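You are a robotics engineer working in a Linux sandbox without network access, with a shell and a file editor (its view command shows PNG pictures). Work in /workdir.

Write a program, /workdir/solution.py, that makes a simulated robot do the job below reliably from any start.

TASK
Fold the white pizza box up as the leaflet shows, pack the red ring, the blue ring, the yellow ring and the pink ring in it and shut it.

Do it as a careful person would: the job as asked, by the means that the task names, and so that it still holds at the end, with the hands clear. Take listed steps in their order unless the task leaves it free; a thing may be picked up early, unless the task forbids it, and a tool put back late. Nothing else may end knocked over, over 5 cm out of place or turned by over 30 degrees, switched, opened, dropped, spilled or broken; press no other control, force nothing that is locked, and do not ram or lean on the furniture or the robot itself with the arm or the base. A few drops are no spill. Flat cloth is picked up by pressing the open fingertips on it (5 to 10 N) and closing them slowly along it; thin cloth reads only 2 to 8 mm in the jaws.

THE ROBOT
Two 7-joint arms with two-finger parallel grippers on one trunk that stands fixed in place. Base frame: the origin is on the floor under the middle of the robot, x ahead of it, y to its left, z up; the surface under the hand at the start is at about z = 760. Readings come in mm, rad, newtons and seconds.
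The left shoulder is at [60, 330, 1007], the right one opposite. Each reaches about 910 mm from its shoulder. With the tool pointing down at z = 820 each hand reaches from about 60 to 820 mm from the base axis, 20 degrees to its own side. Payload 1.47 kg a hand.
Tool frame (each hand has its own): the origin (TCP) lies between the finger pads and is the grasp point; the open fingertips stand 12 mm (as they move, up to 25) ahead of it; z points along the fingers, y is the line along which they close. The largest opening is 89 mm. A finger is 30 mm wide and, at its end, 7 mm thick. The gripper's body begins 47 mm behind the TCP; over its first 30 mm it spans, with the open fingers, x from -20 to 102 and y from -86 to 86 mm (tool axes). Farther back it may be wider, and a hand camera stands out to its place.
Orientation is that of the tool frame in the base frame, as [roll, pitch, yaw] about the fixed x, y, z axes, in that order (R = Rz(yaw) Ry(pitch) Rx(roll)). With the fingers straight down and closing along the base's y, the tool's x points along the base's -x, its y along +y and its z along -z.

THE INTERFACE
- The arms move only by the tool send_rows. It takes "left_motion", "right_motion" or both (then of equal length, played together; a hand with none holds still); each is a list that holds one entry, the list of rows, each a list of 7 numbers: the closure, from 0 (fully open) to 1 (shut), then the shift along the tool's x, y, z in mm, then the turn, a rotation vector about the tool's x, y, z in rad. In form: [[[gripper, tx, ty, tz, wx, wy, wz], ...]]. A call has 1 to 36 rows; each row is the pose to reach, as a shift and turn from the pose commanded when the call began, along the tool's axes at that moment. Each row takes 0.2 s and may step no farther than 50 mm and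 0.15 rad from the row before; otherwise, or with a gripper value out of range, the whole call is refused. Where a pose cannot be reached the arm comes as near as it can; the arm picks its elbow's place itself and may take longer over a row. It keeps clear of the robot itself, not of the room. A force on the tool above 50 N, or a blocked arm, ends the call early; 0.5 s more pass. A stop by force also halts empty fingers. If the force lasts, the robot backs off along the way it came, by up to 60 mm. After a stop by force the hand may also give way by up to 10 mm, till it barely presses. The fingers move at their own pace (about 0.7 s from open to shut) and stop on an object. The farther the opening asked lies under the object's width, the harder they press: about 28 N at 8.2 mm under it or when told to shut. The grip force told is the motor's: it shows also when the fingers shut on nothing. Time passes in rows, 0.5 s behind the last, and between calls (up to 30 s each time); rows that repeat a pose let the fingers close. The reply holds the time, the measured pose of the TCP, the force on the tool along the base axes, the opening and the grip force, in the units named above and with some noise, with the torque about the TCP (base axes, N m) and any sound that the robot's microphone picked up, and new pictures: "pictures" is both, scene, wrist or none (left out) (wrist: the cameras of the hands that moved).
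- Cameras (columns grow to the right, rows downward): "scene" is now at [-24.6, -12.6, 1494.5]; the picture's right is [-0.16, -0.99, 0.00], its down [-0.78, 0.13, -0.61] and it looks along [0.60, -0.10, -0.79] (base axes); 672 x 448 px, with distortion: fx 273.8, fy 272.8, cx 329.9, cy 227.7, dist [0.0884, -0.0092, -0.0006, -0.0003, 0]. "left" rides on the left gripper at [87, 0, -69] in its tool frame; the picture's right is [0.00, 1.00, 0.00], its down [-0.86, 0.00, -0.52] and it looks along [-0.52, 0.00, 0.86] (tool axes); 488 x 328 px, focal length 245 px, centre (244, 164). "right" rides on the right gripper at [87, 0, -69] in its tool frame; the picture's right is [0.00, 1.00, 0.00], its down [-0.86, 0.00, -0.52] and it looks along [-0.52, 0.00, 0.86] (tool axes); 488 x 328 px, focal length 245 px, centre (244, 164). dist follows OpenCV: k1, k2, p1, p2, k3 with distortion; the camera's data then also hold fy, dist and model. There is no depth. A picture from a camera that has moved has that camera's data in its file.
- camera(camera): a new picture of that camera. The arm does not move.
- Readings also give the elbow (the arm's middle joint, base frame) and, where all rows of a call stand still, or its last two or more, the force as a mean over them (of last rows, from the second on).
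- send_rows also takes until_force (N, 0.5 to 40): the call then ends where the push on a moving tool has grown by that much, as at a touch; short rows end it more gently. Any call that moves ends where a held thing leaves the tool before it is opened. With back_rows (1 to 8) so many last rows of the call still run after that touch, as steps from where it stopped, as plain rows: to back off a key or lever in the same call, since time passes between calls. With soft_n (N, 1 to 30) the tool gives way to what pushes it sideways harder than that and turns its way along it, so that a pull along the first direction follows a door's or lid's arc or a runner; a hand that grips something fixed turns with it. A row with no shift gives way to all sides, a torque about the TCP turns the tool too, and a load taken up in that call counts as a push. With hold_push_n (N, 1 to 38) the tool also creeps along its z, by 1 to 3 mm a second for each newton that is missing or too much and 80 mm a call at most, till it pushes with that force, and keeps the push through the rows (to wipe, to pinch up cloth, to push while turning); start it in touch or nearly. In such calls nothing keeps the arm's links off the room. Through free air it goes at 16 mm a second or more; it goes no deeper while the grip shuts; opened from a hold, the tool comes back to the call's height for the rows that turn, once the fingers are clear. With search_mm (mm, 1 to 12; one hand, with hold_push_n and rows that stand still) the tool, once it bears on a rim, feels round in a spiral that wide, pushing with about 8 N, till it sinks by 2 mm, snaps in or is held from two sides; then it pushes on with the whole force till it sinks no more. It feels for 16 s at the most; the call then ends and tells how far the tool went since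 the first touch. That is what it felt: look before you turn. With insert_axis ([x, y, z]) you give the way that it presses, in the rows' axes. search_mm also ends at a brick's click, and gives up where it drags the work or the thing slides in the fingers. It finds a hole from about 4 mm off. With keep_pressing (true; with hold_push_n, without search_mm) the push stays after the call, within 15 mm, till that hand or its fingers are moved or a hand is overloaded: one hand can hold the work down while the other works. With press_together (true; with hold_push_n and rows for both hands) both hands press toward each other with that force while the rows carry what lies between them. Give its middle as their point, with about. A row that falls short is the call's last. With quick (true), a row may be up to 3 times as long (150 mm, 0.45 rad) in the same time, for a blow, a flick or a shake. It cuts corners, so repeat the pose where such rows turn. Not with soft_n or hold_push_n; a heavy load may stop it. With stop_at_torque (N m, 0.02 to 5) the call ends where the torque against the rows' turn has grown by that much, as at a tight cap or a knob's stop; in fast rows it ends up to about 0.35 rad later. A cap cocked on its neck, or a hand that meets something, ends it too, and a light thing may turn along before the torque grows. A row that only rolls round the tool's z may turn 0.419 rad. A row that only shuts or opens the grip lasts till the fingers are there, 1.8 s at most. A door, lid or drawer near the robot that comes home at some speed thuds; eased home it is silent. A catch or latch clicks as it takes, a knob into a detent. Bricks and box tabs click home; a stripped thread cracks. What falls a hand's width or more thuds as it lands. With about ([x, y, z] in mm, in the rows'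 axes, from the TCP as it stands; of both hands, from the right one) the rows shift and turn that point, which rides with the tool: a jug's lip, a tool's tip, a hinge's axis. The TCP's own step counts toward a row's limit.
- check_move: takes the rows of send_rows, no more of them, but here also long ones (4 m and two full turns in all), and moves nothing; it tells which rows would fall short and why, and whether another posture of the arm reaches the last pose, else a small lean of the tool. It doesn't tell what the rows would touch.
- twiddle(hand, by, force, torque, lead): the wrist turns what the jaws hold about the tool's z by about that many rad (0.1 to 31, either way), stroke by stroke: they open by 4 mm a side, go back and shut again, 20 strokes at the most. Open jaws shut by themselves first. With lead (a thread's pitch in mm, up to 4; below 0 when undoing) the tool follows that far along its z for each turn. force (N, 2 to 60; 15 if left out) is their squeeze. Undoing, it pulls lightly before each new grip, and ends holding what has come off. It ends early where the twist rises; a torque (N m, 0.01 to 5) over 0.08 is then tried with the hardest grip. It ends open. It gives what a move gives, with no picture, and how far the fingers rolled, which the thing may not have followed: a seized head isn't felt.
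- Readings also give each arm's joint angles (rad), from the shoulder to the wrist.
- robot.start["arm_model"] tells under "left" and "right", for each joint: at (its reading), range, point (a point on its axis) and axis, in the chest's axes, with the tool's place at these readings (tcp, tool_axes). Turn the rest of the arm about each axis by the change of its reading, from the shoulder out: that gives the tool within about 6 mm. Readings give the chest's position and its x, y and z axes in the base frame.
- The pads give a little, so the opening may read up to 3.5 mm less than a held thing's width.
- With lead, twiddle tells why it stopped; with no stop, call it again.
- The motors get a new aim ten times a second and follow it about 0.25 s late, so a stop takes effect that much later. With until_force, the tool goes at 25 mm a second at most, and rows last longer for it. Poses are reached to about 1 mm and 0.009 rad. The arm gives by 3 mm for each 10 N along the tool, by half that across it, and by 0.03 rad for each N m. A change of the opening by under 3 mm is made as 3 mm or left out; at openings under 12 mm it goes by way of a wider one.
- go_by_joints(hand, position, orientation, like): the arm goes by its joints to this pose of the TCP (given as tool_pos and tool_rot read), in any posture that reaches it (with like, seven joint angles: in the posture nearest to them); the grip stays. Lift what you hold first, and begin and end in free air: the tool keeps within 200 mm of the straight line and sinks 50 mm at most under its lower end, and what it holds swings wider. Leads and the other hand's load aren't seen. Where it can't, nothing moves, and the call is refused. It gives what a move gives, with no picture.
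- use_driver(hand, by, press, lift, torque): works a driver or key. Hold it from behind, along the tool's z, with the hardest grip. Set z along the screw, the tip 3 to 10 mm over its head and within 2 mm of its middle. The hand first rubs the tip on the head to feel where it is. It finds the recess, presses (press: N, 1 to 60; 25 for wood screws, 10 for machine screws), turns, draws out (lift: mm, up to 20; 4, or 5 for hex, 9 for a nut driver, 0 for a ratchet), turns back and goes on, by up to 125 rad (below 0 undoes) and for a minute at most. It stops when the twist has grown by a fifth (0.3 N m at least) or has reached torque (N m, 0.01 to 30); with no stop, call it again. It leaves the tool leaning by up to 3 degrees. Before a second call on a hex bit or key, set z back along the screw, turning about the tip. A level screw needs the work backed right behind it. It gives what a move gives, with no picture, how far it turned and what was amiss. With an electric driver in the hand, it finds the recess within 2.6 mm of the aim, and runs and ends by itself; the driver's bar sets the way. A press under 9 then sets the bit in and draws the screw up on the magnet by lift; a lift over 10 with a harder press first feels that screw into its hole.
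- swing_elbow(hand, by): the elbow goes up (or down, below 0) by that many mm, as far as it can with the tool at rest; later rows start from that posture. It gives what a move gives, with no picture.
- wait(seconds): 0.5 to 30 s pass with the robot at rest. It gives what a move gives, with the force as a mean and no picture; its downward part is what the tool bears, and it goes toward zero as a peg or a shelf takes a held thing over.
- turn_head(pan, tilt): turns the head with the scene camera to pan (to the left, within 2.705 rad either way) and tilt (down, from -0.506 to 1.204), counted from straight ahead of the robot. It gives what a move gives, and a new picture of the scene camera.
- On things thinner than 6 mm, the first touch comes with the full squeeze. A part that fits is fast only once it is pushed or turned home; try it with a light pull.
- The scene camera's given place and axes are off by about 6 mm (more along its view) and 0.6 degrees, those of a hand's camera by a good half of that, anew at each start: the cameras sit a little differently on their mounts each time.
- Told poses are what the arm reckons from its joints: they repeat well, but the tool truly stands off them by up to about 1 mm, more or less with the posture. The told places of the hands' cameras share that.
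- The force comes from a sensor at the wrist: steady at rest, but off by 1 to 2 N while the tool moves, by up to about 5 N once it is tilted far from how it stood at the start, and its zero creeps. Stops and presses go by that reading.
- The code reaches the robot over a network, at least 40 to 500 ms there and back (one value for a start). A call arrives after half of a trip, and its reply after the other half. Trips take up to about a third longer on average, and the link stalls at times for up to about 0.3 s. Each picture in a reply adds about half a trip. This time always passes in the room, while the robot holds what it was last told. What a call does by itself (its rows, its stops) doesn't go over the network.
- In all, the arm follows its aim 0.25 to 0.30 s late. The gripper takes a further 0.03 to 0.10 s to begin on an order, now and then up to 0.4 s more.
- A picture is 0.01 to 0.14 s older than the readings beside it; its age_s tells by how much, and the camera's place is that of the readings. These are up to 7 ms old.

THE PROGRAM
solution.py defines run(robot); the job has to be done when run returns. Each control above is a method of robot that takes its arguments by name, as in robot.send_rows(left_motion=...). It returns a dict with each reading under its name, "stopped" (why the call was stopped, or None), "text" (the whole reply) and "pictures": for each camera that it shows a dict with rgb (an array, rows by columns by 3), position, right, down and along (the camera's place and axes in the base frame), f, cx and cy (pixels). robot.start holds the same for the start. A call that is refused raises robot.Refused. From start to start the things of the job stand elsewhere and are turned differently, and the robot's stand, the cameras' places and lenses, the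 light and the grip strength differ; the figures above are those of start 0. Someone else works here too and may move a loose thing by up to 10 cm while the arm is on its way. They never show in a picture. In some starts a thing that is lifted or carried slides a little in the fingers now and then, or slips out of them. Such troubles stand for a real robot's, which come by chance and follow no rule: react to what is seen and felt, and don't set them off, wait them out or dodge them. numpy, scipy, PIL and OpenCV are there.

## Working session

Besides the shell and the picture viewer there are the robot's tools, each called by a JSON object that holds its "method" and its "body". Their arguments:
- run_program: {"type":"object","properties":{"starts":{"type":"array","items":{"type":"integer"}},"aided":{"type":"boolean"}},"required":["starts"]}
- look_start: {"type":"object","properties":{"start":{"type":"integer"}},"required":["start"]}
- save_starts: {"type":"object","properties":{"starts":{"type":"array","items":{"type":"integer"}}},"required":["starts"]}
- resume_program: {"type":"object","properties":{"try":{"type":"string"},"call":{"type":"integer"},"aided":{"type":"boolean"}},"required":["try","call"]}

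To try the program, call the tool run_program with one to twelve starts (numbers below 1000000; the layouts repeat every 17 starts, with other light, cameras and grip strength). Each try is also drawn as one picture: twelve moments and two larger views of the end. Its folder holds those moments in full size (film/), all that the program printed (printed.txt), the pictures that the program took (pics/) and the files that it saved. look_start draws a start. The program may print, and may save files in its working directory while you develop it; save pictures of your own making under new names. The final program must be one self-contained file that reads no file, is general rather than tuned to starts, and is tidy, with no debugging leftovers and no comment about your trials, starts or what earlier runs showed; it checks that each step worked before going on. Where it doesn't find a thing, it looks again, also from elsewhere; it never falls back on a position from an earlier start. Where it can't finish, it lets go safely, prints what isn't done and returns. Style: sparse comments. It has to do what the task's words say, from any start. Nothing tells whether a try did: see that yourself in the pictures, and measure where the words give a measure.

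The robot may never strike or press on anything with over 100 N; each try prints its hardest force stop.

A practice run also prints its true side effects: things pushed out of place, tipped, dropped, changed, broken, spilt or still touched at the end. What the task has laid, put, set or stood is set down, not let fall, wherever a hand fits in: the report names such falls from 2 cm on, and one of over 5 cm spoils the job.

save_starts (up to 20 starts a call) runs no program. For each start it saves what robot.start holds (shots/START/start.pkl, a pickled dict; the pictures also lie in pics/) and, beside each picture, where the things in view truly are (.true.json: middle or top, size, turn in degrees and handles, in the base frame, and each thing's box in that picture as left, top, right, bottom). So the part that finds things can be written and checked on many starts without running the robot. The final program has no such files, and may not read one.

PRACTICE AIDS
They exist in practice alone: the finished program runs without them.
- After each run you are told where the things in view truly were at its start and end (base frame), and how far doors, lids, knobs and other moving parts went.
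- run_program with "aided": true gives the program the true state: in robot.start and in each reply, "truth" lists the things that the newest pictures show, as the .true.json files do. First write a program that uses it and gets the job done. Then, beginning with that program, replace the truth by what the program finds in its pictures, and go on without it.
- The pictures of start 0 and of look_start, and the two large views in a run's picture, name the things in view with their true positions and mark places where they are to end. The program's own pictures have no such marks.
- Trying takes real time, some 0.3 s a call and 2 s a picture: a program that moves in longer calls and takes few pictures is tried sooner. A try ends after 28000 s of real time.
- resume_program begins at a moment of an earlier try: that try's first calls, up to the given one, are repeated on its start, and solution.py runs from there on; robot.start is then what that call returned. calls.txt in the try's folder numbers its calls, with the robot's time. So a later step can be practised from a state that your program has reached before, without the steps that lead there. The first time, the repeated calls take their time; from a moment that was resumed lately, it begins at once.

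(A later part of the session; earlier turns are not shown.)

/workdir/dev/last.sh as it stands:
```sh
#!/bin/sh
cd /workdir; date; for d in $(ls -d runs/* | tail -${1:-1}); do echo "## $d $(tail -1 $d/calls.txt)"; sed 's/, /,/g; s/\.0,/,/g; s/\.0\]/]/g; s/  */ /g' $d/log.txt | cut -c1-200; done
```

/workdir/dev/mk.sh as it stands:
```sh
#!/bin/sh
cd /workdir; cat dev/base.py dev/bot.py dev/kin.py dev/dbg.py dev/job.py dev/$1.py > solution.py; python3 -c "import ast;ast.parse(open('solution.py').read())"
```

{"method": "resume_program", "body": {"try": "038_start26", "call": 89, "aided": true}}

```text
start 26: the program ran to its end; ended at 476 s after 142 calls; force stops 0; side effects: none; picture: runs/041_start26/film.png
truly, at the start (base frame, mm): white pizza box middle [598.0, 102.0, 761.0], turned -3.0 degrees; red ring middle [706.0, -229.0, 780.0], turned 133.0 degrees; white pizza box inside top [598.0, 104.0, 763.0], turned -3.0 degrees; blue ring middle [649.0, -167.0, 780.0], turned 133.0 degrees; yellow ring middle [644.0, -287.0, 780.0], turned 133.0 degrees; pink ring middle [586.0, -225.0, 780.0], turned 133.0 degrees; white pizza box left side middle [498.0, 107.0, 761.0], turned to 0.0 degrees (shut 90.0, open 0.0); white pizza box left back ear middle [503.0, 207.0, 761.0], turned to 0.0 degrees (shut 90.0, open 0.0); white pizza box left front ear middle [492.0, 5.0, 761.0], turned to -0.0 degrees (shut 90.0, open 0.0); white pizza box left lid wing middle [518.0, 306.0, 761.0], turned to 0.0 degrees (shut 90.0, open 0.0); white pizza box back wall middle [603.0, 203.0, 761.0], turned to -0.0 degrees (shut 90.0, open 0.0); white pizza box lid middle [608.0, 298.0, 761.0], turned to -0.0 degrees (shut 90.0, open 0.0); white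 pizza box front wall middle [593.0, 1.0, 761.0], turned to -0.0 degrees (shut 90.0, open 0.0); white pizza box wall top middle [591.0, -26.0, 761.0], turned to -0.0 degrees (shut 90.0, open 0.0); white pizza box inner wall middle [590.0, -53.0, 761.0], turned to -0.0 degrees (shut 90.0, open 0.0); white pizza box right side middle [699.0, 97.0, 761.0], turned to 0.0 degrees (shut 90.0, open 0.0)
truly, at the end (base frame, mm): white pizza box middle [525.0, 105.0, 761.0], turned -5.0 degrees; white pizza box inside top [525.0, 107.0, 763.0], turned -5.0 degrees; blue ring middle [649.0, -167.0, 780.0], turned 133.0 degrees; pink ring middle [586.0, -225.0, 780.0], turned 133.0 degrees; white pizza box lid flap middle [545.0, 334.0, 895.0], turned to 52.5 degrees (shut 90.0, open 0.0); white pizza box lid middle [540.0, 277.0, 833.0], turned to 0.2 degrees (shut 90.0, open 0.0); white pizza box left lid wing middle [467.0, 275.0, 849.0], turned to 89.3 degrees (shut 90.0, open 0.0); white pizza box right lid wing middle [610.0, 262.0, 849.0], turned to 93.9 degrees (shut 90.0, open 0.0); white pizza box left side middle [449.0, 112.0, 786.0], turned to 89.5 degrees (shut 90.0, open 0.0); white pizza box wall top middle [519.0, 32.0, 809.0], turned to 91.9 degrees (shut 90.0, open 0.0); white pizza box left back ear middle [482.0, 184.0, 786.0], turned to 85.3 degrees (shut 90.0, open 0.0); white pizza box inner wall middle [519.0, 36.0, 786.0], turned to 87.2 degrees (shut 90.0, open 0.0); white pizza box front wall middle [518.0, 28.0, 786.0], turned to 89.4 degrees (shut 90.0, open 0.0); white pizza box back wall middle [533.0, 201.0, 776.0], turned to 36.6 degrees (shut 90.0, open 0.0); white pizza box right back ear middle [581.0, 175.0, 786.0], turned to 86.1 degrees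 (shut 90.0, open 0.0); white pizza box right side middle [601.0, 98.0, 786.0], turned to 89.4 degrees (shut 90.0, open 0.0)
truly, parts that move: white pizza box left side turns from 90 (shut) to 0 (open) degrees: 0 at the start, 0 to 89.7 on the way, 89.5 at the end; white pizza box left back ear turns from 90 (shut) to 0 (open) degrees: 0 at the start, 0 to 85.3 on the way, 85.3 at the end; white pizza box left front ear turns from 90 (shut) to 0 (open) degrees: -0 at the start, -0 to 100.4 on the way, 89.6 at the end; white pizza box left lid wing turns from 90 (shut) to 0 (open) degrees: 0 at the start, 0 to 151.9 on the way, 89.3 at the end; white pizza box back wall turns from 90 (shut) to 0 (open) degrees: -0 at the start, -0.8 to 82.8 on the way, 36.6 at the end; white pizza box lid turns from 90 (shut) to 0 (open) degrees: -0 at the start, -0.8 to 9.7 on the way, 0.2 at the end; white pizza box front wall turns from 90 (shut) to 0 (open) degrees: -0 at the start, -0 to 91.2 on the way, 89.4 at the end; white pizza box wall top turns from 90 (shut) to 0 (open) degrees: -0 at the start, -0 to 94 on the way, 91.9 at the end
```

```bash
cd /workdir && dev/last.sh 1 | cut -c1-150
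```

```text
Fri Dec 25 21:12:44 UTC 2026
## runs/041_start26 231 476.0 s camera
== lock the front wall 209.3 1
bad [-50.7,53.9] [-9,-8.5,24.2] 32.6 [91.2,40.3,60.2,84.2,82.2,100.1,96.3]
8 [-43.1,28] [-8.2,-5.4,27.4] 40.1 [89.6,36.4,106.5,85.1,84.9,90.4,90.4]
rock [31.3,-64.4,27.7] [-8.1,-5.2,26.4] 37.1 22.3 [89.2,40.6,112.3,86,85.9]
rock [33.2,-65.8,23.1] [-5.4,-10.5,18.9] 33.3 18.6 [90.5,53.1,121.7,87.5,87.5]
rock [34.3,-73.6,18.1] [-5.1,-17.8,14.7] 9.2 27.9 [90.5,59.5,119.9,87.8,87.8]
rock [34,-73.6,16.5] [1.5,-1.8,7.4] 9.2 27.6 [90.5,60,119.4,87.9,87.9]
rock [33.6,-73.8,14.7] [1.6,-2.3,7.6] 9.2 28.0 [90.5,60.3,119.1,87.9,87.9]
rock [33.2,-73.8,12.6] [1.3,-2.1,7.3] 9.2 28.2 [90.5,60.5,119,87.9,87.9]
rock [33,-73.7,10.7] [0.2,-2.8,7.7] 9.2 28.0 [90.5,60.7,118.8,88,88]
rock [33,-73.6,8.6] [-0.9,-3.4,9.1] 9.2 28.1 [90.5,60.9,118.6,88,88]
rock [32.7,-73.6,6.5] [-1.2,-3.5,8.6] 9.2 28.1 [90.5,61.1,118.4,88,88]
rock [28.7,-74,8.8] [-5.5,-3.3,4] 9.2 28.0 [90.5,60.1,119.4,88,87.9]
rock [29.2,-73.8,6.5] [-6.7,-5.2,10.5] 9.2 27.9 [90.5,60.8,118.7,88,88]
rock [29.3,-74,9.7] [-5.9,-3.1,4.8] 9.2 27.9 [90.5,59.9,119.5,88,87.9]
ASTRAY left [-8.5,1.2,-20.3] [-0.1,-0.3,-0.2]
hold [-45.3,-72.2,53.4] [-5.7,2,32.4]
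rock [32.8,-72.7,6.9] [2.2,-0.9,-0.3] 9.2 27.5 [90.4,61.9,117.7,88,88]
 note 45 ['heard: click,click']
ASTRAY right [2.5,0.5,8.1] [0.6,-1.4,2.4]
rock [33.5,-72.7,20.7] [-4.5,-6,18] 9.5 28.2 [90.2,93.9,86.7,89.7,89.7]
ASTRAY left [-6,4.9,-25.3] [-2.7,0.4,-1.4]
== fold the wings and the tuck 280.6 54
 loc l True 71 89 [0.7,0.2,0.2] err [-2.8,11.7,-0.3] at [527.1,120.2,-3.8] far wall=90 front wall=89 inner wall=87 near wall=90 ridge=92 
hold [-0.5,140,4.1] [6.4,9,25.5]
 loc l True 72 89 [0.7,0.2,0.2] err [-3.5,11.4,-0.2] at [526.6,119.6,-3.8] 
in -0.2 [-111,222.1,-0.8] [-9.8,-0.3,5.5]
up 5.6 1.5 [-108.2,222.8,5.8] [-11.5,1.5,-0.9]
over [-0.9,-0.9,4.4]
 loc l True 71 71 [0.7,0.2,0.2] err [-3,11.3,-0.2] at [522.7,117.3,-5.7] near wing=90 
 angle near wing 86 0.5 89.9
in -0.3 [110.1,222.3,0.5] [8.1,-0.3,-0.3]
up 6.2 3.4 [109.1,222.3,3.4] [9.3,0.7,-1]
up 6.2 3.4 [104,223,14.9] [9.1,1,-1.2]
in -0.3 [107.8,222.3,-0.4] [4.6,0.3,1.9]
up 6.2 3.4 [104.4,222.2,10.2] [10.1,0.8,-0.9]
over [1.9,-0,4.9]
 loc l False 18 47 [1,0.9,0.2] err [-4.2,4,-1.1] at [521.5,109.6,-5.8] far wing=75 
 angle far wing 80 0.4 75.1
in -0.4 [105.6,222.6,-0.4] [1.5,0.1,2.7]
up 5.6 1.5 [100.1,222.8,9.5] [0.4,0,-0.2]
over [1,0.2,4.1]
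 loc l True 47 47 [0.9,0.2,0.2] err [-2.6,11.4,-0.1] at [522.9,116.8,-4.9] far wing=94 
 angle far wing 98 0.5 94.0
in 0.1 [20.7,305.9,-0.2] [1.3,7.4,-0.3]
up 6.6 3.4 [20.7,305.6,1.9] [1.7,9.1,-0.3]
up 6.6 3.4 [20.5,302.6,13.5] [1.8,10,0.2]
in 0.1 [20.7,305.4,-0.4] [-0.1,7.1,3.9]
up 6.6 3.4 [20.7,303,8.7] [3,10.7,0.3]
over [-0.3,3.1,2.9]
 loc l True 43 55 [1,1,0.3] err [-3,11.6,-1.1] at [522.5,116.5,-5.7] tuck=50 
 angle tuck 33 0.7 49.8
in 0.2 [20.9,301,0] [0.4,1.5,2.7]
up 5.6 1.5 [20.9,295.2,8.7] [0.6,0,-0.4]
over [1.3,3.1,0.1]
 loc l True 39 55 [0.9,1,0.3] err [-2.7,11.7,-1.1] at [522.3,116.6,-5.6] tuck=53 
 angle tuck 36 0.7 52.8
ASTRAY right [-11,-14,-33.7] [0.1,-0.2,0]
== raise the lid 431.8 118
hold [20.2,5.4,3.7] [5,6,28.5]
raised 2.7 [-1.7,-3.2,-3.7]
ASTRAY right [-10.4,-8.9,-28.5] [0.2,0,-0.1]
 loc r True 73 88 [0.2,0.2,0.2] err [-5.2,0.6,0.1] at [519.8,105.6,-5.1] back wall=37 
 angle back wall 36 0.4 36.6
 end [-0,-0,-0] {'p': [91,-323,20]}
```

```bash
cd /workdir && cat src/mk.sh && wc -l src/*.py
```

```text
#!/bin/sh
# mk.sh [extra.py] -> dev build;  mk.sh final -> tidy build
cd /workdir
if [ "$1" = final ]; then cat src/p1.py src/p2.py src/p3.py src/p4.py | grep -v '#D$' > solution.py
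else cat src/p1.py src/p2.py src/p3.py src/p4.py src/dbg.py ${1:+src/$1} > solution.py; fi
python3 -c "import ast;ast.parse(open('solution.py').read())"
   79 src/dbg.py
   89 src/p1.py
  208 src/p2.py
  173 src/p3.py
  590 src/p4.py
   22 src/x1.py
 1161 total
```

```bash
cd /workdir && cat src/p1.py src/p2.py
```

```text
"""Folds the pizza box, packs the four rings in it and shuts it.

Lengths are in mm and angles in degrees, unless they go to the robot. The box frame has its origin
on the table under the middle of the box's floor, u away from the robot, v toward the lid and w up.
"""
import re

import cv2
import numpy as np
from scipy import ndimage
from scipy.optimize import least_squares
from scipy.spatial.transform import Rotation as Rot

TABLE = 760.
CARD = 2.6
UP = np.array([0, 0, 1.])


class Trouble(Exception):
    """A step did not go as it should."""


def unit(v):
    return np.asarray(v, float) / np.linalg.norm(v)


def turn(axis, angle):
    return Rot.from_euler(axis, angle, degrees=True).as_matrix()


def sin_cos(angle):
    return np.sin(np.radians(angle)), np.cos(np.radians(angle))


def azimuth(v):
    return np.degrees(np.arctan2(v[1], v[0]))


def steps(start, end, step):
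    return np.linspace(start, end, int(np.ceil(abs(end - start) / step)) + 1)[1:]


# ---- The box ----

def blank_panels():
    """name: (parent, point on its crease, way from the crease, outline on the flat blank, its second side the rim)."""
    def mirrored(*half):
        return [*half, *[(-u, v) for u, v in half[::-1]]]
    inner = mirrored((73, -132), (70.5, -177.5), (58, -177.5), (58, -180.4), (25, -180.4), (25, -177.5))
    panels = {
        'floor': (None, None, None, mirrored((76.5, -76.5), (76.5, 76.5))),
        'front wall': ('floor', (0, -76.5), (0, -1), mirrored((76.5, -76.5), (76.5, -124.5))),
        'ridge': ('front wall', (0, -124.5), (0, -1), mirrored((74, -124.5), (74, -132))),
        'inner wall': ('ridge', (0, -132), (0, -1), inner),
        'back wall': ('floor', (0, 76.5), (0, 1), mirrored((76.5, 76.5), (76.5, 124))),
        'lid': ('back wall', (0, 124), (0, 1), mirrored((72.5, 124), (72.5, 266))),
        'tuck': ('lid', (0, 267), (0, 1), mirrored((66.6, 266), (55, 304.8)))}
    wall = [(76.5, -73.3), (124, -73.3), (124, 73.3), (76.5, 73.3)]
    wing = [(72.5, 258.6), (111.4, 244), (111.4, 174), (104.3, 158.5), (95, 144), (83, 133), (72.5, 131)]
    for su, side in ((-1, 'near'), (1, 'far')):
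        panels[f'{side} wall'] = ('floor', (su * 76.5, 0), (su, 0), [(su * u, v) for u, v in wall])
        panels[f'{side} wing'] = ('lid', (su * 71, 0), (su, 0), [(su * u, v) for u, v in wing])
        for sv, end, tip in ((-1, 'front', 133.4), (1, 'back', 127.4)):
            ear = [(79.5, 73.3), (122, 73.3), (122, tip - 21), (112, tip), (79.5, tip)]
            panels[f'{side} {end} ear'] = (f'{side} wall', (0, sv * 73.3), (0, sv), [(su * u, sv * v) for u, v in ear])
    return panels


PANELS = blank_panels()


def fold(name, points, angles):
    """Takes points of a flat panel (u, v, height over the card's middle) to the box frame, creased by `angles`."""
    P = np.array(points, float)
    while PANELS[name][0]:
        parent, at, out, _ = PANELS[name]
        crease = Rot.from_rotvec(np.cross([*out, 0], UP) * np.radians(angles.get(name, 0)))
        P, name = crease.apply(P - [*at, 0]) + [*at, 0], parent
    return P + UP * CARD / 2


def to_base(P, box):
    """`box` is the box frame's x, y and yaw."""
    return np.asarray(P, float) @ turn('z', box[2]).T + [box[0], box[1], TABLE]


def to_box(P, box):
    return (np.asarray(P, float) - [box[0], box[1], TABLE]) @ turn('z', box[2])


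# ---- Seeing ----

RINGS = ('red', 'blue', 'yellow', 'pink')
BOARD = 12
# Hue, its spread, least and most saturation.
TINTS = {'red': (3, 11, 0.42, 1), 'blue': (215, 22, 0.25, 1), 'yellow': (49, 12, 0.4, 1), 'pink': (-6, 20, 0.12, 0.4),
         'board': (28, 10, 0.28, 0.7)}


def project(pic, P):
    q = (np.asarray(P, float) - pic['position']) @ np.array([pic['right'], pic['down'], pic['along']]).T
    x, y = (q[..., i] / np.maximum(q[..., 2], 1) for i in (0, 1))
    if pic.get('dist') is not None:
        k1, k2, p1, p2, k3 = pic['dist']
        r2 = np.minimum(x * x + y * y, 4)
        s = 1 + r2 * (k1 + r2 * (k2 + r2 * k3))
        x, y = x * s + 2 * p1 * x * y + p2 * (r2 + 2 * x * x), y * s + p1 * (r2 + 2 * y * y) + 2 * p2 * x * y
    return np.stack([pic['cx'] + pic['f'] * x, pic['cy'] + pic.get('fy', pic['f']) * y], -1)


def sample(image, pixels):
    return ndimage.map_coordinates(image, [pixels[..., 1], pixels[..., 0]], order=1, cval=np.nan)


def remounted(pic, error):
    """The picture with its camera moved by `error`: mm along, then degrees about, the camera's own axes."""
    A = np.array([pic['right'], pic['down'], pic['along']], float)
    B = Rot.from_rotvec(error[3:], degrees=True).as_matrix().T @ A
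    return {**pic, 'position': pic['position'] + error[:3] @ A, 'right': B[0], 'down': B[1], 'along': B[2]}


class View:
    """One picture. The card is told from the cloth by its being less green, which shadows don't change."""

    def __init__(self, camera, pic, blockers=()):
        self.camera, self.pic, self.blockers = camera, pic, blockers
        self.rgb = cv2.GaussianBlur(np.asarray(pic['rgb'], np.float32), (0, 0), 0.8)
        light = self.rgb.mean(2)
        self.pale = (self.rgb[..., 2] + 1) ** 3 / (self.rgb[..., 0] + 1) ** 2
        self.green = (self.rgb[..., 1] - self.rgb[..., 0]) / (self.rgb[..., 1] + self.rgb[..., 0] + 40)
        dark = (light < 0.3 * np.percentile(light, 75)).astype(np.uint8)
        fingers = cv2.dilate(cv2.morphologyEx(dark, cv2.MORPH_OPEN, np.ones((7, 7))), np.ones((7, 7))) > 0
        self.green[fingers] = self.pale[fingers] = np.nan

    def unhidden(self, P):
        eye = np.asarray(self.pic['position'])
        d = P - eye
        free = d @ self.pic['along'] > 30
        for centre, radius in self.blockers:
            t = np.clip(d @ (centre - eye) / np.sum(d * d, 1), 0, 1)
            free &= np.linalg.norm(eye + t[:, None] * d - centre, axis=1) > radius
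        return free

    def outline(self, box, angles, panels):
        """Box-frame points of these panels on the box's silhouette, and the way out of it on the table."""
        eye = to_box(self.pic['position'], box)
        shadow = np.zeros((1600, 1600), np.uint8)

        def cast(P):
            return eye[:2] + (P[:, :2] - eye[:2]) * (eye[2] / np.maximum(eye[2] - P[:, 2], 15))[:, None]

        def inside(q):
            return shadow[tuple(np.clip(np.round(q + 800).astype(int), 0, 1599).T[::-1])] > 0

        for name, (*_, corners) in PANELS.items():
            for w in (-CARD / 2, CARD / 2):
                polygon = cast(fold(name, [(*c, w) for c in corners], angles))
                cv2.fillPoly(shadow, [np.round(polygon + 800).astype(np.int32)], 1)
        points, ways = [np.zeros((0, 3))], [np.zeros((0, 3))]
        for name in panels:
            corners = np.array(PANELS[name][3])
            for a, b in zip(corners, np.roll(corners, -1, 0)):
                n = int(np.linalg.norm(b - a) / 6)
                if n < 2:
                    continue
                flat = a + (b - a) * ((np.arange(n) + 0.5) / n)[:, None]
                low, high = (fold(name, np.c_[flat, np.full(n, w)], angles) for w in (-CARD / 2, CARD / 2))
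                q = cast(low)
                if np.linalg.norm(q[-1] - q[0]) < 3 * n:
                    continue
                normal = unit((q[-1] - q[0])[::-1] * [1, -1])
                for out in (normal, -normal):
                    P = high if (cast(high) - q)[0] @ out > 0 else low
                    edge = ~inside(cast(P) + 2.5 * out) & ~inside(cast(P) + 7 * out) & inside(cast(P) - 4 * out)
                    points.append(P[edge])
                    ways.append(np.tile([*out, 0], (edge.sum(), 1)))
        return np.vstack(points), np.vstack(ways)

    def search(self, box, angles, panels, span, swing):
        """The best place for the box on a coarse grid around `box`."""
        P, out = (x[::2] for x in self.outline(box, angles, panels))
        grid = np.arange(-span, span + 1, 4.)
        shifts = np.array([(x, y, 0) for x in grid for y in grid])[:, None]
        best = 0, box
        for yaw in box[2] + np.arange(-swing, swing + 0.1, 1.5):
            inner, outer = (sample(self.green, project(self.pic, to_base(P + k * out, [*box[:2], yaw]) + shifts))
                            for k in (-4, 4))
            score = np.nansum(np.clip(outer - inner, -0.02, 0.025) * (inner > -0.06), 1)
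            if score.max() > best[0]:
                best = score.max(), np.array([*(box[:2] + shifts[score.argmax(), 0, :2]), yaw])
        return best[1]

    def match(self, pic, box, angles, panels, reach):
        """Outline points, their normals in the picture, the edges found along those, and how many were in sight."""
        P, out = self.outline(box, angles, panels)
        at = project(pic, to_base(P, box))
        along = project(pic, to_base(P + np.cross(out, UP), box)) - at
        along /= np.linalg.norm(along, axis=1)[:, None]
        normal = along[:, ::-1] * [1, -1]
        normal *= np.sign(np.sum(normal * (project(pic, to_base(P + out, box)) - at), 1))[:, None]
        s = np.arange(-reach - 2, reach + 2.1, 0.5)
        line = at[:, None] + s[:, None] * normal[:, None]
        profile = np.mean([sample(self.green, line + k * along[:, None]) for k in (-1.5, 0, 1.5)], 0)
        seen = ~np.isnan(profile).any(1) & self.unhidden(to_base(P, box))
        step = np.nan_to_num(profile[:, 6:] - profile[:, :-6])
        k = step[:, 1:-1].argmax(1) + 1
        a, b, c = (step[np.arange(len(k)), k + i] for i in (-1, 0, 1))
        found = seen & (b > 0.008) & (b >= a) & (b >= c)
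        offset = s[k + 3] + 0.25 * (a - c) / np.minimum(a - 2 * b + c, -1e-9)
        return P[found], normal[found], (at + offset[:, None] * normal)[found], seen.sum()

    def dark_line(self, a, b):
        """How much darker and browner the picture is along the line from `a` to `b` than on either side of it."""
        P = np.linspace(a, b, 30)
        at = project(self.pic, P)
        across = unit((at[-1] - at[0])[::-1] * [1, -1])
        profile = sample(self.pale, at[self.unhidden(P)] + np.arange(-5, 6)[:, None, None] * across)
        dips = np.clip(1 - profile[4:7] / np.minimum(profile[:3], profile[8:]), -0.1, 0.8)
        return (np.nansum(dips, 1) * [0.9, 1, 0.9] / np.maximum(np.isfinite(dips).sum(1), 10)).max()

    def crease(self, box, angles, name, flaps):
        """The angle of a crease, from the brown cut rims of the flaps that it lifts; 0 if they don't show."""
        def score(angle):
            rims = (fold(f, [(*c, 0) for c in PANELS[f][3][1:3]], {**angles, name: angle}) for f in flaps)
            return np.mean([self.dark_line(*to_base(rim, box)) for rim in rims])
        best, angle = max((score(a), a) for a in range(-15, 106))
        INFO['line'] = best  #D
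        return angle if best > 0.15 else 0

    def lid_is_shut(self, box):
        """Only a lid that is right down leaves the dark slit between itself and the ridge in sight."""
        def paleness(v, w):
            line = to_base(np.linspace([-20, v, w], [55, v, w], 40), box)
            return np.median(np.nan_to_num(sample(self.pale, project(self.pic, line))))
        slit = min(paleness(v, 47) for v in range(-70, -61))
        INFO['slit'] = slit, paleness(-55, 46), paleness(-73.5, 50)  #D
        return slit < 0.55 * min(paleness(-55, 46), paleness(-73.5, 50))

    def tinted(self, tint, around, span, w):
        """A grid of points at height `w` about a place, and how brightly each one shows this tint."""
        hue, spread, least, most = TINTS[tint]
        h, s, v = cv2.split(cv2.cvtColor(self.rgb, cv2.COLOR_RGB2HSV))
        tone = (np.abs((h - hue + 180) % 360 - 180) < spread) * (s > least) * (s < most) * v / np.percentile(v, 75)
        grid = np.stack(np.mgrid[-span:span:1.5, -span:span:1.5], -1) + around[:2]
        P = np.dstack([grid, np.full(grid.shape[:2], TABLE + w)])
        return P, np.nan_to_num(sample(tone, project(self.pic, P)))

    def ring(self, colour, around, span):
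        """The middle of the ring's top, or of the patch of its colour if it doesn't lie flat; None if it isn't seen."""
        r = np.hypot(*np.mgrid[-27:28, -27:28]) * 1.5

        def band(inner, outer):
            return ((r >= inner) & (r < outer)) / np.sum((r >= inner) & (r < outer))

        def best(P, tone, kernel):
            score = cv2.filter2D(tone.astype(float), -1, kernel, borderType=cv2.BORDER_CONSTANT)
            return score.max(), tuple(P[np.unravel_index(score.argmax(), score.shape)])

        face = band(15, 19.5) - band(0, 8) / 2 - band(23, 28) / 2
        score, middle = max(best(*self.tinted(colour, around, span + 30, w), face) for w in (17, 16 + BOARD))
        INFO['ring'] = score  #D
        if score < 0.3:
            P, tone = self.tinted(colour, around, span + 30, 20)
            score, middle = best(P, tone > 0.25, band(0, 20) - band(33, 40))
        return np.array(middle) if score >= 0.3 else None

    def board_beside(self, ring):
        P, tone = self.tinted('board', ring, 60, BOARD)
        return P[ndimage.binary_opening(tone > 0.1, iterations=3) & (np.linalg.norm((P - ring)[..., :2], axis=2) > 22)]


def fit(views, box, angles, panels, calibrate=False):
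    """Fits the box's place to the views and, if asked, each camera's mounting error too.

    Returns the place, the errors by camera and whether every view bears the place out."""
    cameras = sorted({v.camera for v in views}) if calibrate else []
    x = np.r_[box, np.zeros(6 * len(cameras))]
    prior, spread = x.copy(), np.r_[6, 6, 3, np.tile([2.5] * 3 + [0.3] * 3, len(cameras))]

    def errors(x):
        return {c: x[3 + 6 * i:9 + 6 * i] for i, c in enumerate(cameras)}

    def picture(view, x):
        return remounted(view.pic, errors(x)[view.camera]) if calibrate else view.pic

    def misses(x):
        return [np.sum((project(picture(v, x), to_base(P, x[:3])) - at) * n, 1) for v, (P, n, at, _) in zip(views, matches)]

    for reach in (9, 5, 3, 3):
        matches = [v.match(picture(v, x), x[:3], angles, panels, reach) for v in views]
        result = least_squares(lambda x: np.concatenate([*misses(x), (x - prior) / spread]), x, loss='soft_l1', f_scale=reach / 6)
        x = result.x
    sigma = np.sqrt(np.diag(np.linalg.inv(result.jac.T @ result.jac)))
    borne_out = all((np.abs(e) < 1.5).sum() >= max(20, 0.55 * m[3]) for e, m in zip(misses(x), matches))
    INFO.update(hits=[int((np.abs(e) < 1.5).sum()) for e in misses(x)], seen=[int(m[3]) for m in matches], sigma=sigma[:3], matches=matches)  #D
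    return x[:3], errors(x), borne_out and sigma[:2].max() < 3
```

```bash
cd /workdir && cat src/p3.py src/dbg.py
```

```text
# ---- The arms ----

SIDE = {'left': 1., 'right': -1.}
JOINT_POINTS = np.array([[0, 0, 0], [0, 0, 0], [0, 0, 293], [52.5, 0, 293], [-25, 0, 635.5], [-25, 0, 635.5], [-101, 0, 732.5]])
JOINT_LOW = np.array([-3.054, -2.024, -3.054, -0.052, -3.054, -1.658, -3.054])
JOINT_HIGH = np.array([3.054, 2.059, 3.054, 3.159, 3.054, 3.106, 3.054])
TIP = np.array([0, 0, 24.8])


def shoulder(hand):
    return np.array([60, 330 * SIDE[hand], 1007])


def forward(hand, q):
    """The tool's place and axes at these joint angles, and each joint's point and axis."""
    R, t = np.eye(3), shoulder(hand)
    points, axes = [], []
    for i, point in enumerate(JOINT_POINTS):
        axis = np.array([0, 1, 0] if i % 2 else [0, 0, -SIDE[hand]])
        points.append(R @ point + t)
        axes.append(R @ axis)
        R = R @ cv2.Rodrigues(axis * float(q[i]))[0]
        t = points[-1] - R @ point
    return R @ [-101, 0, 882.3] + t, R * [-1, -1, 1], np.array(points), np.array(axes)


def inverse(hand, p, R, q):
    for _ in range(30):
        p_now, R_now, points, axes = forward(hand, q)
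        error = np.r_[(p - p_now) / 300, Rot.from_matrix(R @ R_now.T).as_rotvec()]
        if np.abs(error).max() < 1e-4:
            return q
        J = np.vstack([np.cross(axes, p_now - points).T / 300, axes.T])
        dq = J.T @ np.linalg.solve(J @ J.T + 1e-3 * np.eye(6), error)
        q = np.clip(q + dq * min(1, 0.5 / np.abs(dq).max()), JOINT_LOW, JOINT_HIGH)
    return None


def postures(hand, p, R):
    """Joint angles for a pose, best first: off the limits, the elbow high and the right one clear of the wall."""
    def cost(q):
        _, _, points, axes = forward(hand, q)
        margin = np.minimum(q - JOINT_LOW, JOINT_HIGH - q)
        outward = -points[3][1] + max(0, 70 * axes[3][1]) if hand == 'right' else 0
        return (10 * np.sum(np.maximum(0, 0.6 - margin) ** 2) + 0.3 * q[2] ** 2 + 0.1 * q[4] ** 2
                + (max(0, outward - 350) / 30) ** 2 + (max(0, 1100 - points[3][2]) / 50) ** 2)
    bearing = -SIDE[hand] * np.radians(azimuth(p - shoulder(hand)))
    found = [inverse(hand, p, R, np.array([bearing - swivel, 0.4, swivel, 1.5, 0, 1.2, roll]))
             for swivel in (-0.8, -0.4, 0, 0.4, 0.8) for roll in (-2, 0, 2)]
    return sorted((q for q in found if q is not None), key=cost)


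def tool(phi, lean=0, toward=0):
    """Fingers down, the camera toward azimuth `phi`, the hand leaning toward azimuth `toward`."""
    return turn('z', toward) @ turn('y', lean) @ turn('z', phi - toward) @ np.diag([1., -1, -1])


def grip_for(opening):
    return 1 - opening / 88.7


def tip_reach(grip):
    return np.interp(grip, [0, .1, .2, .3, .4, .5, .6, .7, .9, 1], [12.8, 16, 18.8, 21, 22.5, 23.9, 24.7, 25.5, 25.5, 24.8])


def pad(R, grip, side):
    """Tool-frame place of the tip of the pad on the finger that lies toward `side`."""
    return np.array([0, np.sign(R[:, 1] @ side) * 44.35 * (1 - grip), tip_reach(grip)])


class Arms:
    """Turns poses (place, axes, grip) in the base frame into rows, and keeps what was last commanded."""

    def __init__(self, robot):
        self.robot, self.last, self.clicks = robot, dict(robot.start), 0
        self.aim = {h: (self.place(h), self.axes(h), float(np.clip(grip_for(self.opening(h)), 0, 1))) for h in SIDE}

    def call(self, name, **args):
        reply = getattr(self.robot, name)(**args)
        self.last.update(reply)
        self.clicks += sum(line.count('click') for line in reply['text'].splitlines() if line.startswith('heard'))
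        return reply

    def place(self, hand):
        return np.array(self.last[hand + '_tool_pos'], float)

    def axes(self, hand):
        return Rot.from_euler('xyz', self.last[hand + '_tool_rot']).as_matrix()

    def force(self, hand):
        return np.array(self.last[hand + '_contact_force'], float)

    def opening(self, hand):
        return self.last[hand + '_opening']

    def bulk(self, hand):
        """Spheres that cover the arm from the fingers to the elbow."""
        p, R = self.place(hand), self.axes(hand)
        points = forward(hand, self.last[hand + '_joint angles'])[2]
        spheres = [(p + R @ at, r) for at, r in (([0, 0, 0], 30), ([0, 0, -55], 55), ([70, 0, -85], 55), ([0, 0, -120], 60))]
        return spheres + [(c, 70) for a, b in ((6, 5), (5, 3)) for c in np.linspace(points[a], points[b], 6)]

    def sync(self, hand):
        self.aim[hand] = self.place(hand), self.axes(hand), self.aim[hand][2]

    def astray(self, hand):
        return np.linalg.norm(self.place(hand) - self.aim[hand][0]) > 2.5 + np.linalg.norm(self.force(hand))

    def track(self, hand, poses, mm=40, rad=0.14):
        """One pose for each row on the way through `poses`, whose parts may be None to stay as they are."""
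        rows, now = [], self.aim[hand]
        for pose in poses:
            p, R, grip = (old if new is None else new for old, new in zip(now, pose))
            w = Rot.from_matrix(now[1].T @ R).as_rotvec()
            n = max(1, int(np.ceil(max(np.linalg.norm(p - now[0]) / mm, np.linalg.norm(w) / rad))))
            rows += [(now[0] + (p - now[0]) * t, now[1] @ Rot.from_rotvec(w * t).as_matrix(), grip) for t in np.arange(1, n + 1) / n]
            now = p, R, grip
        return rows

    def play(self, tracks, carrying=False, **options):
        """Plays the hands' tracks together. Returns whether a touch, if one was asked for, ended them."""
        n = max(map(len, tracks.values()))
        tracks = {h: t + t[-1:] * (n - len(t)) for h, t in tracks.items()}
        motion = {}
        for h, track in tracks.items():
            p0, R0, _ = self.aim[h]
            rows = np.array([[g, *R0.T @ (p - p0), *Rot.from_matrix(R0.T @ R).as_rotvec()] for p, R, g in track[:36]])
            motion[h] = rows[np.maximum.accumulate(np.linalg.norm(rows[:, 4:], axis=1)) < 2.8]
        done = min(map(len, motion.values()))
        reply = self.call('send_rows', **{h + '_motion': [rows[:done].tolist()] for h, rows in motion.items()}, **options)
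        self.aim.update({h: track[done - 1] for h, track in tracks.items()})
        if reply['stopped']:
            for h in tracks:
                self.sync(h)
            # Card that leaves the fingers ends a call too; only a carried ring must not.
            row = re.search(r'stopped in row (\d+).*left the tool', reply['text'])
            if row and not carrying:
                rest = {h: t[min(max(1, int(row[1]) - 1), n - 1):] for h, t in tracks.items()}
                return self.play({h: self.track(h, t, 49, 0.149) for h, t in rest.items()}, **options)
            if row or 'until_force' not in options:
                raise Trouble(f'the arm was stopped: {reply["stopped"]}')
            return True
        for h in tracks:
            if 'hold_push_n' not in options and self.astray(h):
                self.call('wait', seconds=0.5)
                if self.astray(h):
                    log('ASTRAY', h, self.place(h) - self.aim[h][0], self.force(h))  #D
                    self.sync(h)
        if done < n:
            return self.play({h: self.track(h, t[done:], 49, 0.149) for h, t in tracks.items()}, carrying, **options)
        return False

    def move(self, hand, poses, mm=40, **options):
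        return self.play({hand: self.track(hand, poses, mm)}, **options)

    def move_both(self, left, right):
        self.play({'left': self.track('left', left), 'right': self.track('right', right)})

    def jump(self, hand, pose):
        """Goes by the joints into a good posture for the pose, or by rows if that is refused."""
        p, R, _ = pose
        for q in postures(hand, p, R)[:3]:
            try:
                self.call('go_by_joints', hand=hand, position=p.tolist(), like=q.tolist(),
                          orientation=Rot.from_matrix(R).as_euler('xyz').tolist())
            except self.robot.Refused:
                log('REFUSED', hand)  #D
                continue
            self.sync(hand)
            break
        self.move(hand, [pose])


# ======== development only ========
import pickle, traceback
INFO = {}; NCALL = [0]; SEEN = {}; TRUTH = {}
LOG = open('log.txt', 'w')
np.set_printoptions(suppress=True, linewidth=200)
def _r(x):
    if isinstance(x, dict): return {k: _r(v) for k, v in x.items()}
    return np.round(x, 1).tolist() if isinstance(x, (np.ndarray, float)) else x
def log(*a): print(*[_r(x) for x in a], file=LOG, flush=True)
NAMES = {'left side': 'near wall', 'right side': 'far wall', 'wall top': 'ridge', 'lid flap': 'tuck', 'left lid wing': 'near wing', 'right lid wing': 'far wing', '': 'box'}
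def truth(r):
    T = {}
    for t in r.get('truth') or []:
        n = t['name'].replace('white pizza box', '').strip()
        T[NAMES.get(n, n.replace('left', 'near').replace('right', 'far'))] = t
    return T
PIV = {'front wall': (0, -76.4), 'back wall': (0, 76.6), 'near wall': (-76.5, 0), 'far wall': (76.5, 0)}
def true_box(T, box):
    pts = [(PIV[k], T[k]['pivot'][:2]) for k in PIV if k in T] + ([((0, 0), T['box']['centre'][:2])] if 'box' in T else [])
    ax = [np.degrees(np.arctan(T[k]['axis'][1] / T[k]['axis'][0])) for k in ('front wall', 'back wall', 'lid', 'ridge', 'inner wall', 'tuck') if k in T]
    if not pts or not ax: return None
    return least_squares(lambda q: np.concatenate([*[to_base([*a, 0], q)[:2] - b for a, b in pts], [(q[2] - ax[0]) * 2]]), box).x
def changes(T):
    s = ''
    for n, t in sorted(T.items()):
        if 'now' in t and abs(t['now'] - SEEN.get(n, 0)) > 1.5: s += f"{n}={t['now']:.0f} "; SEEN[n] = t['now']
    return s
_call = Arms.call
def call(self, name, **args):
    r = _call(self, name, **args); NCALL[0] += 1
    n = [l for l in r['text'].split('\n') if l and not l.startswith(('t:', 'left_', 'right_', 'chest', 'head', 'left joints', 'right joints', 'stops so')) and 'as much as was asked' not in l]
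    n = [x for x in n if 'left the tool' not in x or SEEN.get('stage') == 'pack']
    if n and name != 'camera': log('   note', NCALL[0], [x[:110] for x in n])
    if 'right_elbow' in r:
        if r['right_elbow'][1] < -368: log('   ELBOW', NCALL[0], r['right_elbow'][1])
        pickle.dump((NCALL[0], name, {k: v for k, v in r.items() if k.startswith(('left_', 'right_'))}), open('arms.pkl', 'ab'))
    return r
Arms.call = call
_view = Job.view
def view(self, camera, reply=None):
    reply = reply or self.arms.call('camera', camera=camera)
    v = _view(self, camera, reply); v.T = truth(reply); TRUTH.update(v.T); self.dbg_view = v
    who = [f.name for f in traceback.extract_stack()[:-1] if f.name not in ('view', 'locate', 'run', 'look')]
    pickle.dump(dict(tag=SEEN.pop('tag', who[-1]), cam=camera, pic=v.pic, blockers=v.blockers, T=v.T, all=dict(TRUTH), box=self.box.copy(), angles=dict(self.angles), anchors=list(self.anchors), call=NCALL[0]), open('snaps.pkl', 'ab'))
    return v
Job.view = view
def peek(job, tag, cam='scene'):
    if not job.robot.start.get('truth'): return
    SEEN['tag'] = tag
    v = job.view(cam); t = true_box(v.T, job.box)
    log('  ', tag, changes(v.T), None if t is None else t - job.box, {k[0]: to_box(x['centre'], job.box).round().tolist() for k, x in v.T.items() if k.endswith('ring')} if tag == 'end' else '')
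_locate = Job.locate
def locate(self, hand):
    if CHEAT:
        v = self.view(hand)
        box, _, sure = fit([v], self.box, self.angles, self.anchors)
    else:
        v = _locate(self, hand); box, sure = self.box, True
    t = true_box(v.T, box)
    log('  loc', hand[0], sure, INFO['hits'][0], INFO['seen'][0], INFO['sigma'], 'err', None if t is None else box - t, 'at', box, changes(v.T))
    self.box = box if t is None or not CHEAT or (sure and np.abs(box - t).max() < 2.5) else t
    return v
Job.locate = locate
def seen_box(job):
    r = job.arms.call('camera', camera='scene'); job.box = true_box(truth(r), job.box); changes(truth(r)); TRUTH.update(truth(r))
def pressing(job, hand, slant=0.5):
    job.pressing[hand] = unit(slant * unit((shoulder(hand) - job.arms.aim[hand][0]) * [1, 1, 0]) - UP)
    job.arms.aim[hand] = (*job.arms.aim[hand][:2], 1)
FINE = False
def st(self, tag, cam='scene'):
    T = truth(self.arms.call('camera', camera=cam)) if FINE else {}
    log(tag, self.where('right'), self.force('right'), self.arms.opening('right'), self.arms.last['right_grasp_force'], [T.get(n, {}).get('now') for n in (*FRONT, *WALLS)] if T else '')
_pack = Job.pack
def pack(self):
    SEEN['stage'] = 'pack'; _pack(self); SEEN['stage'] = None
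Job.pack = pack
def resume(job, todo): return todo
CHEAT = False
```

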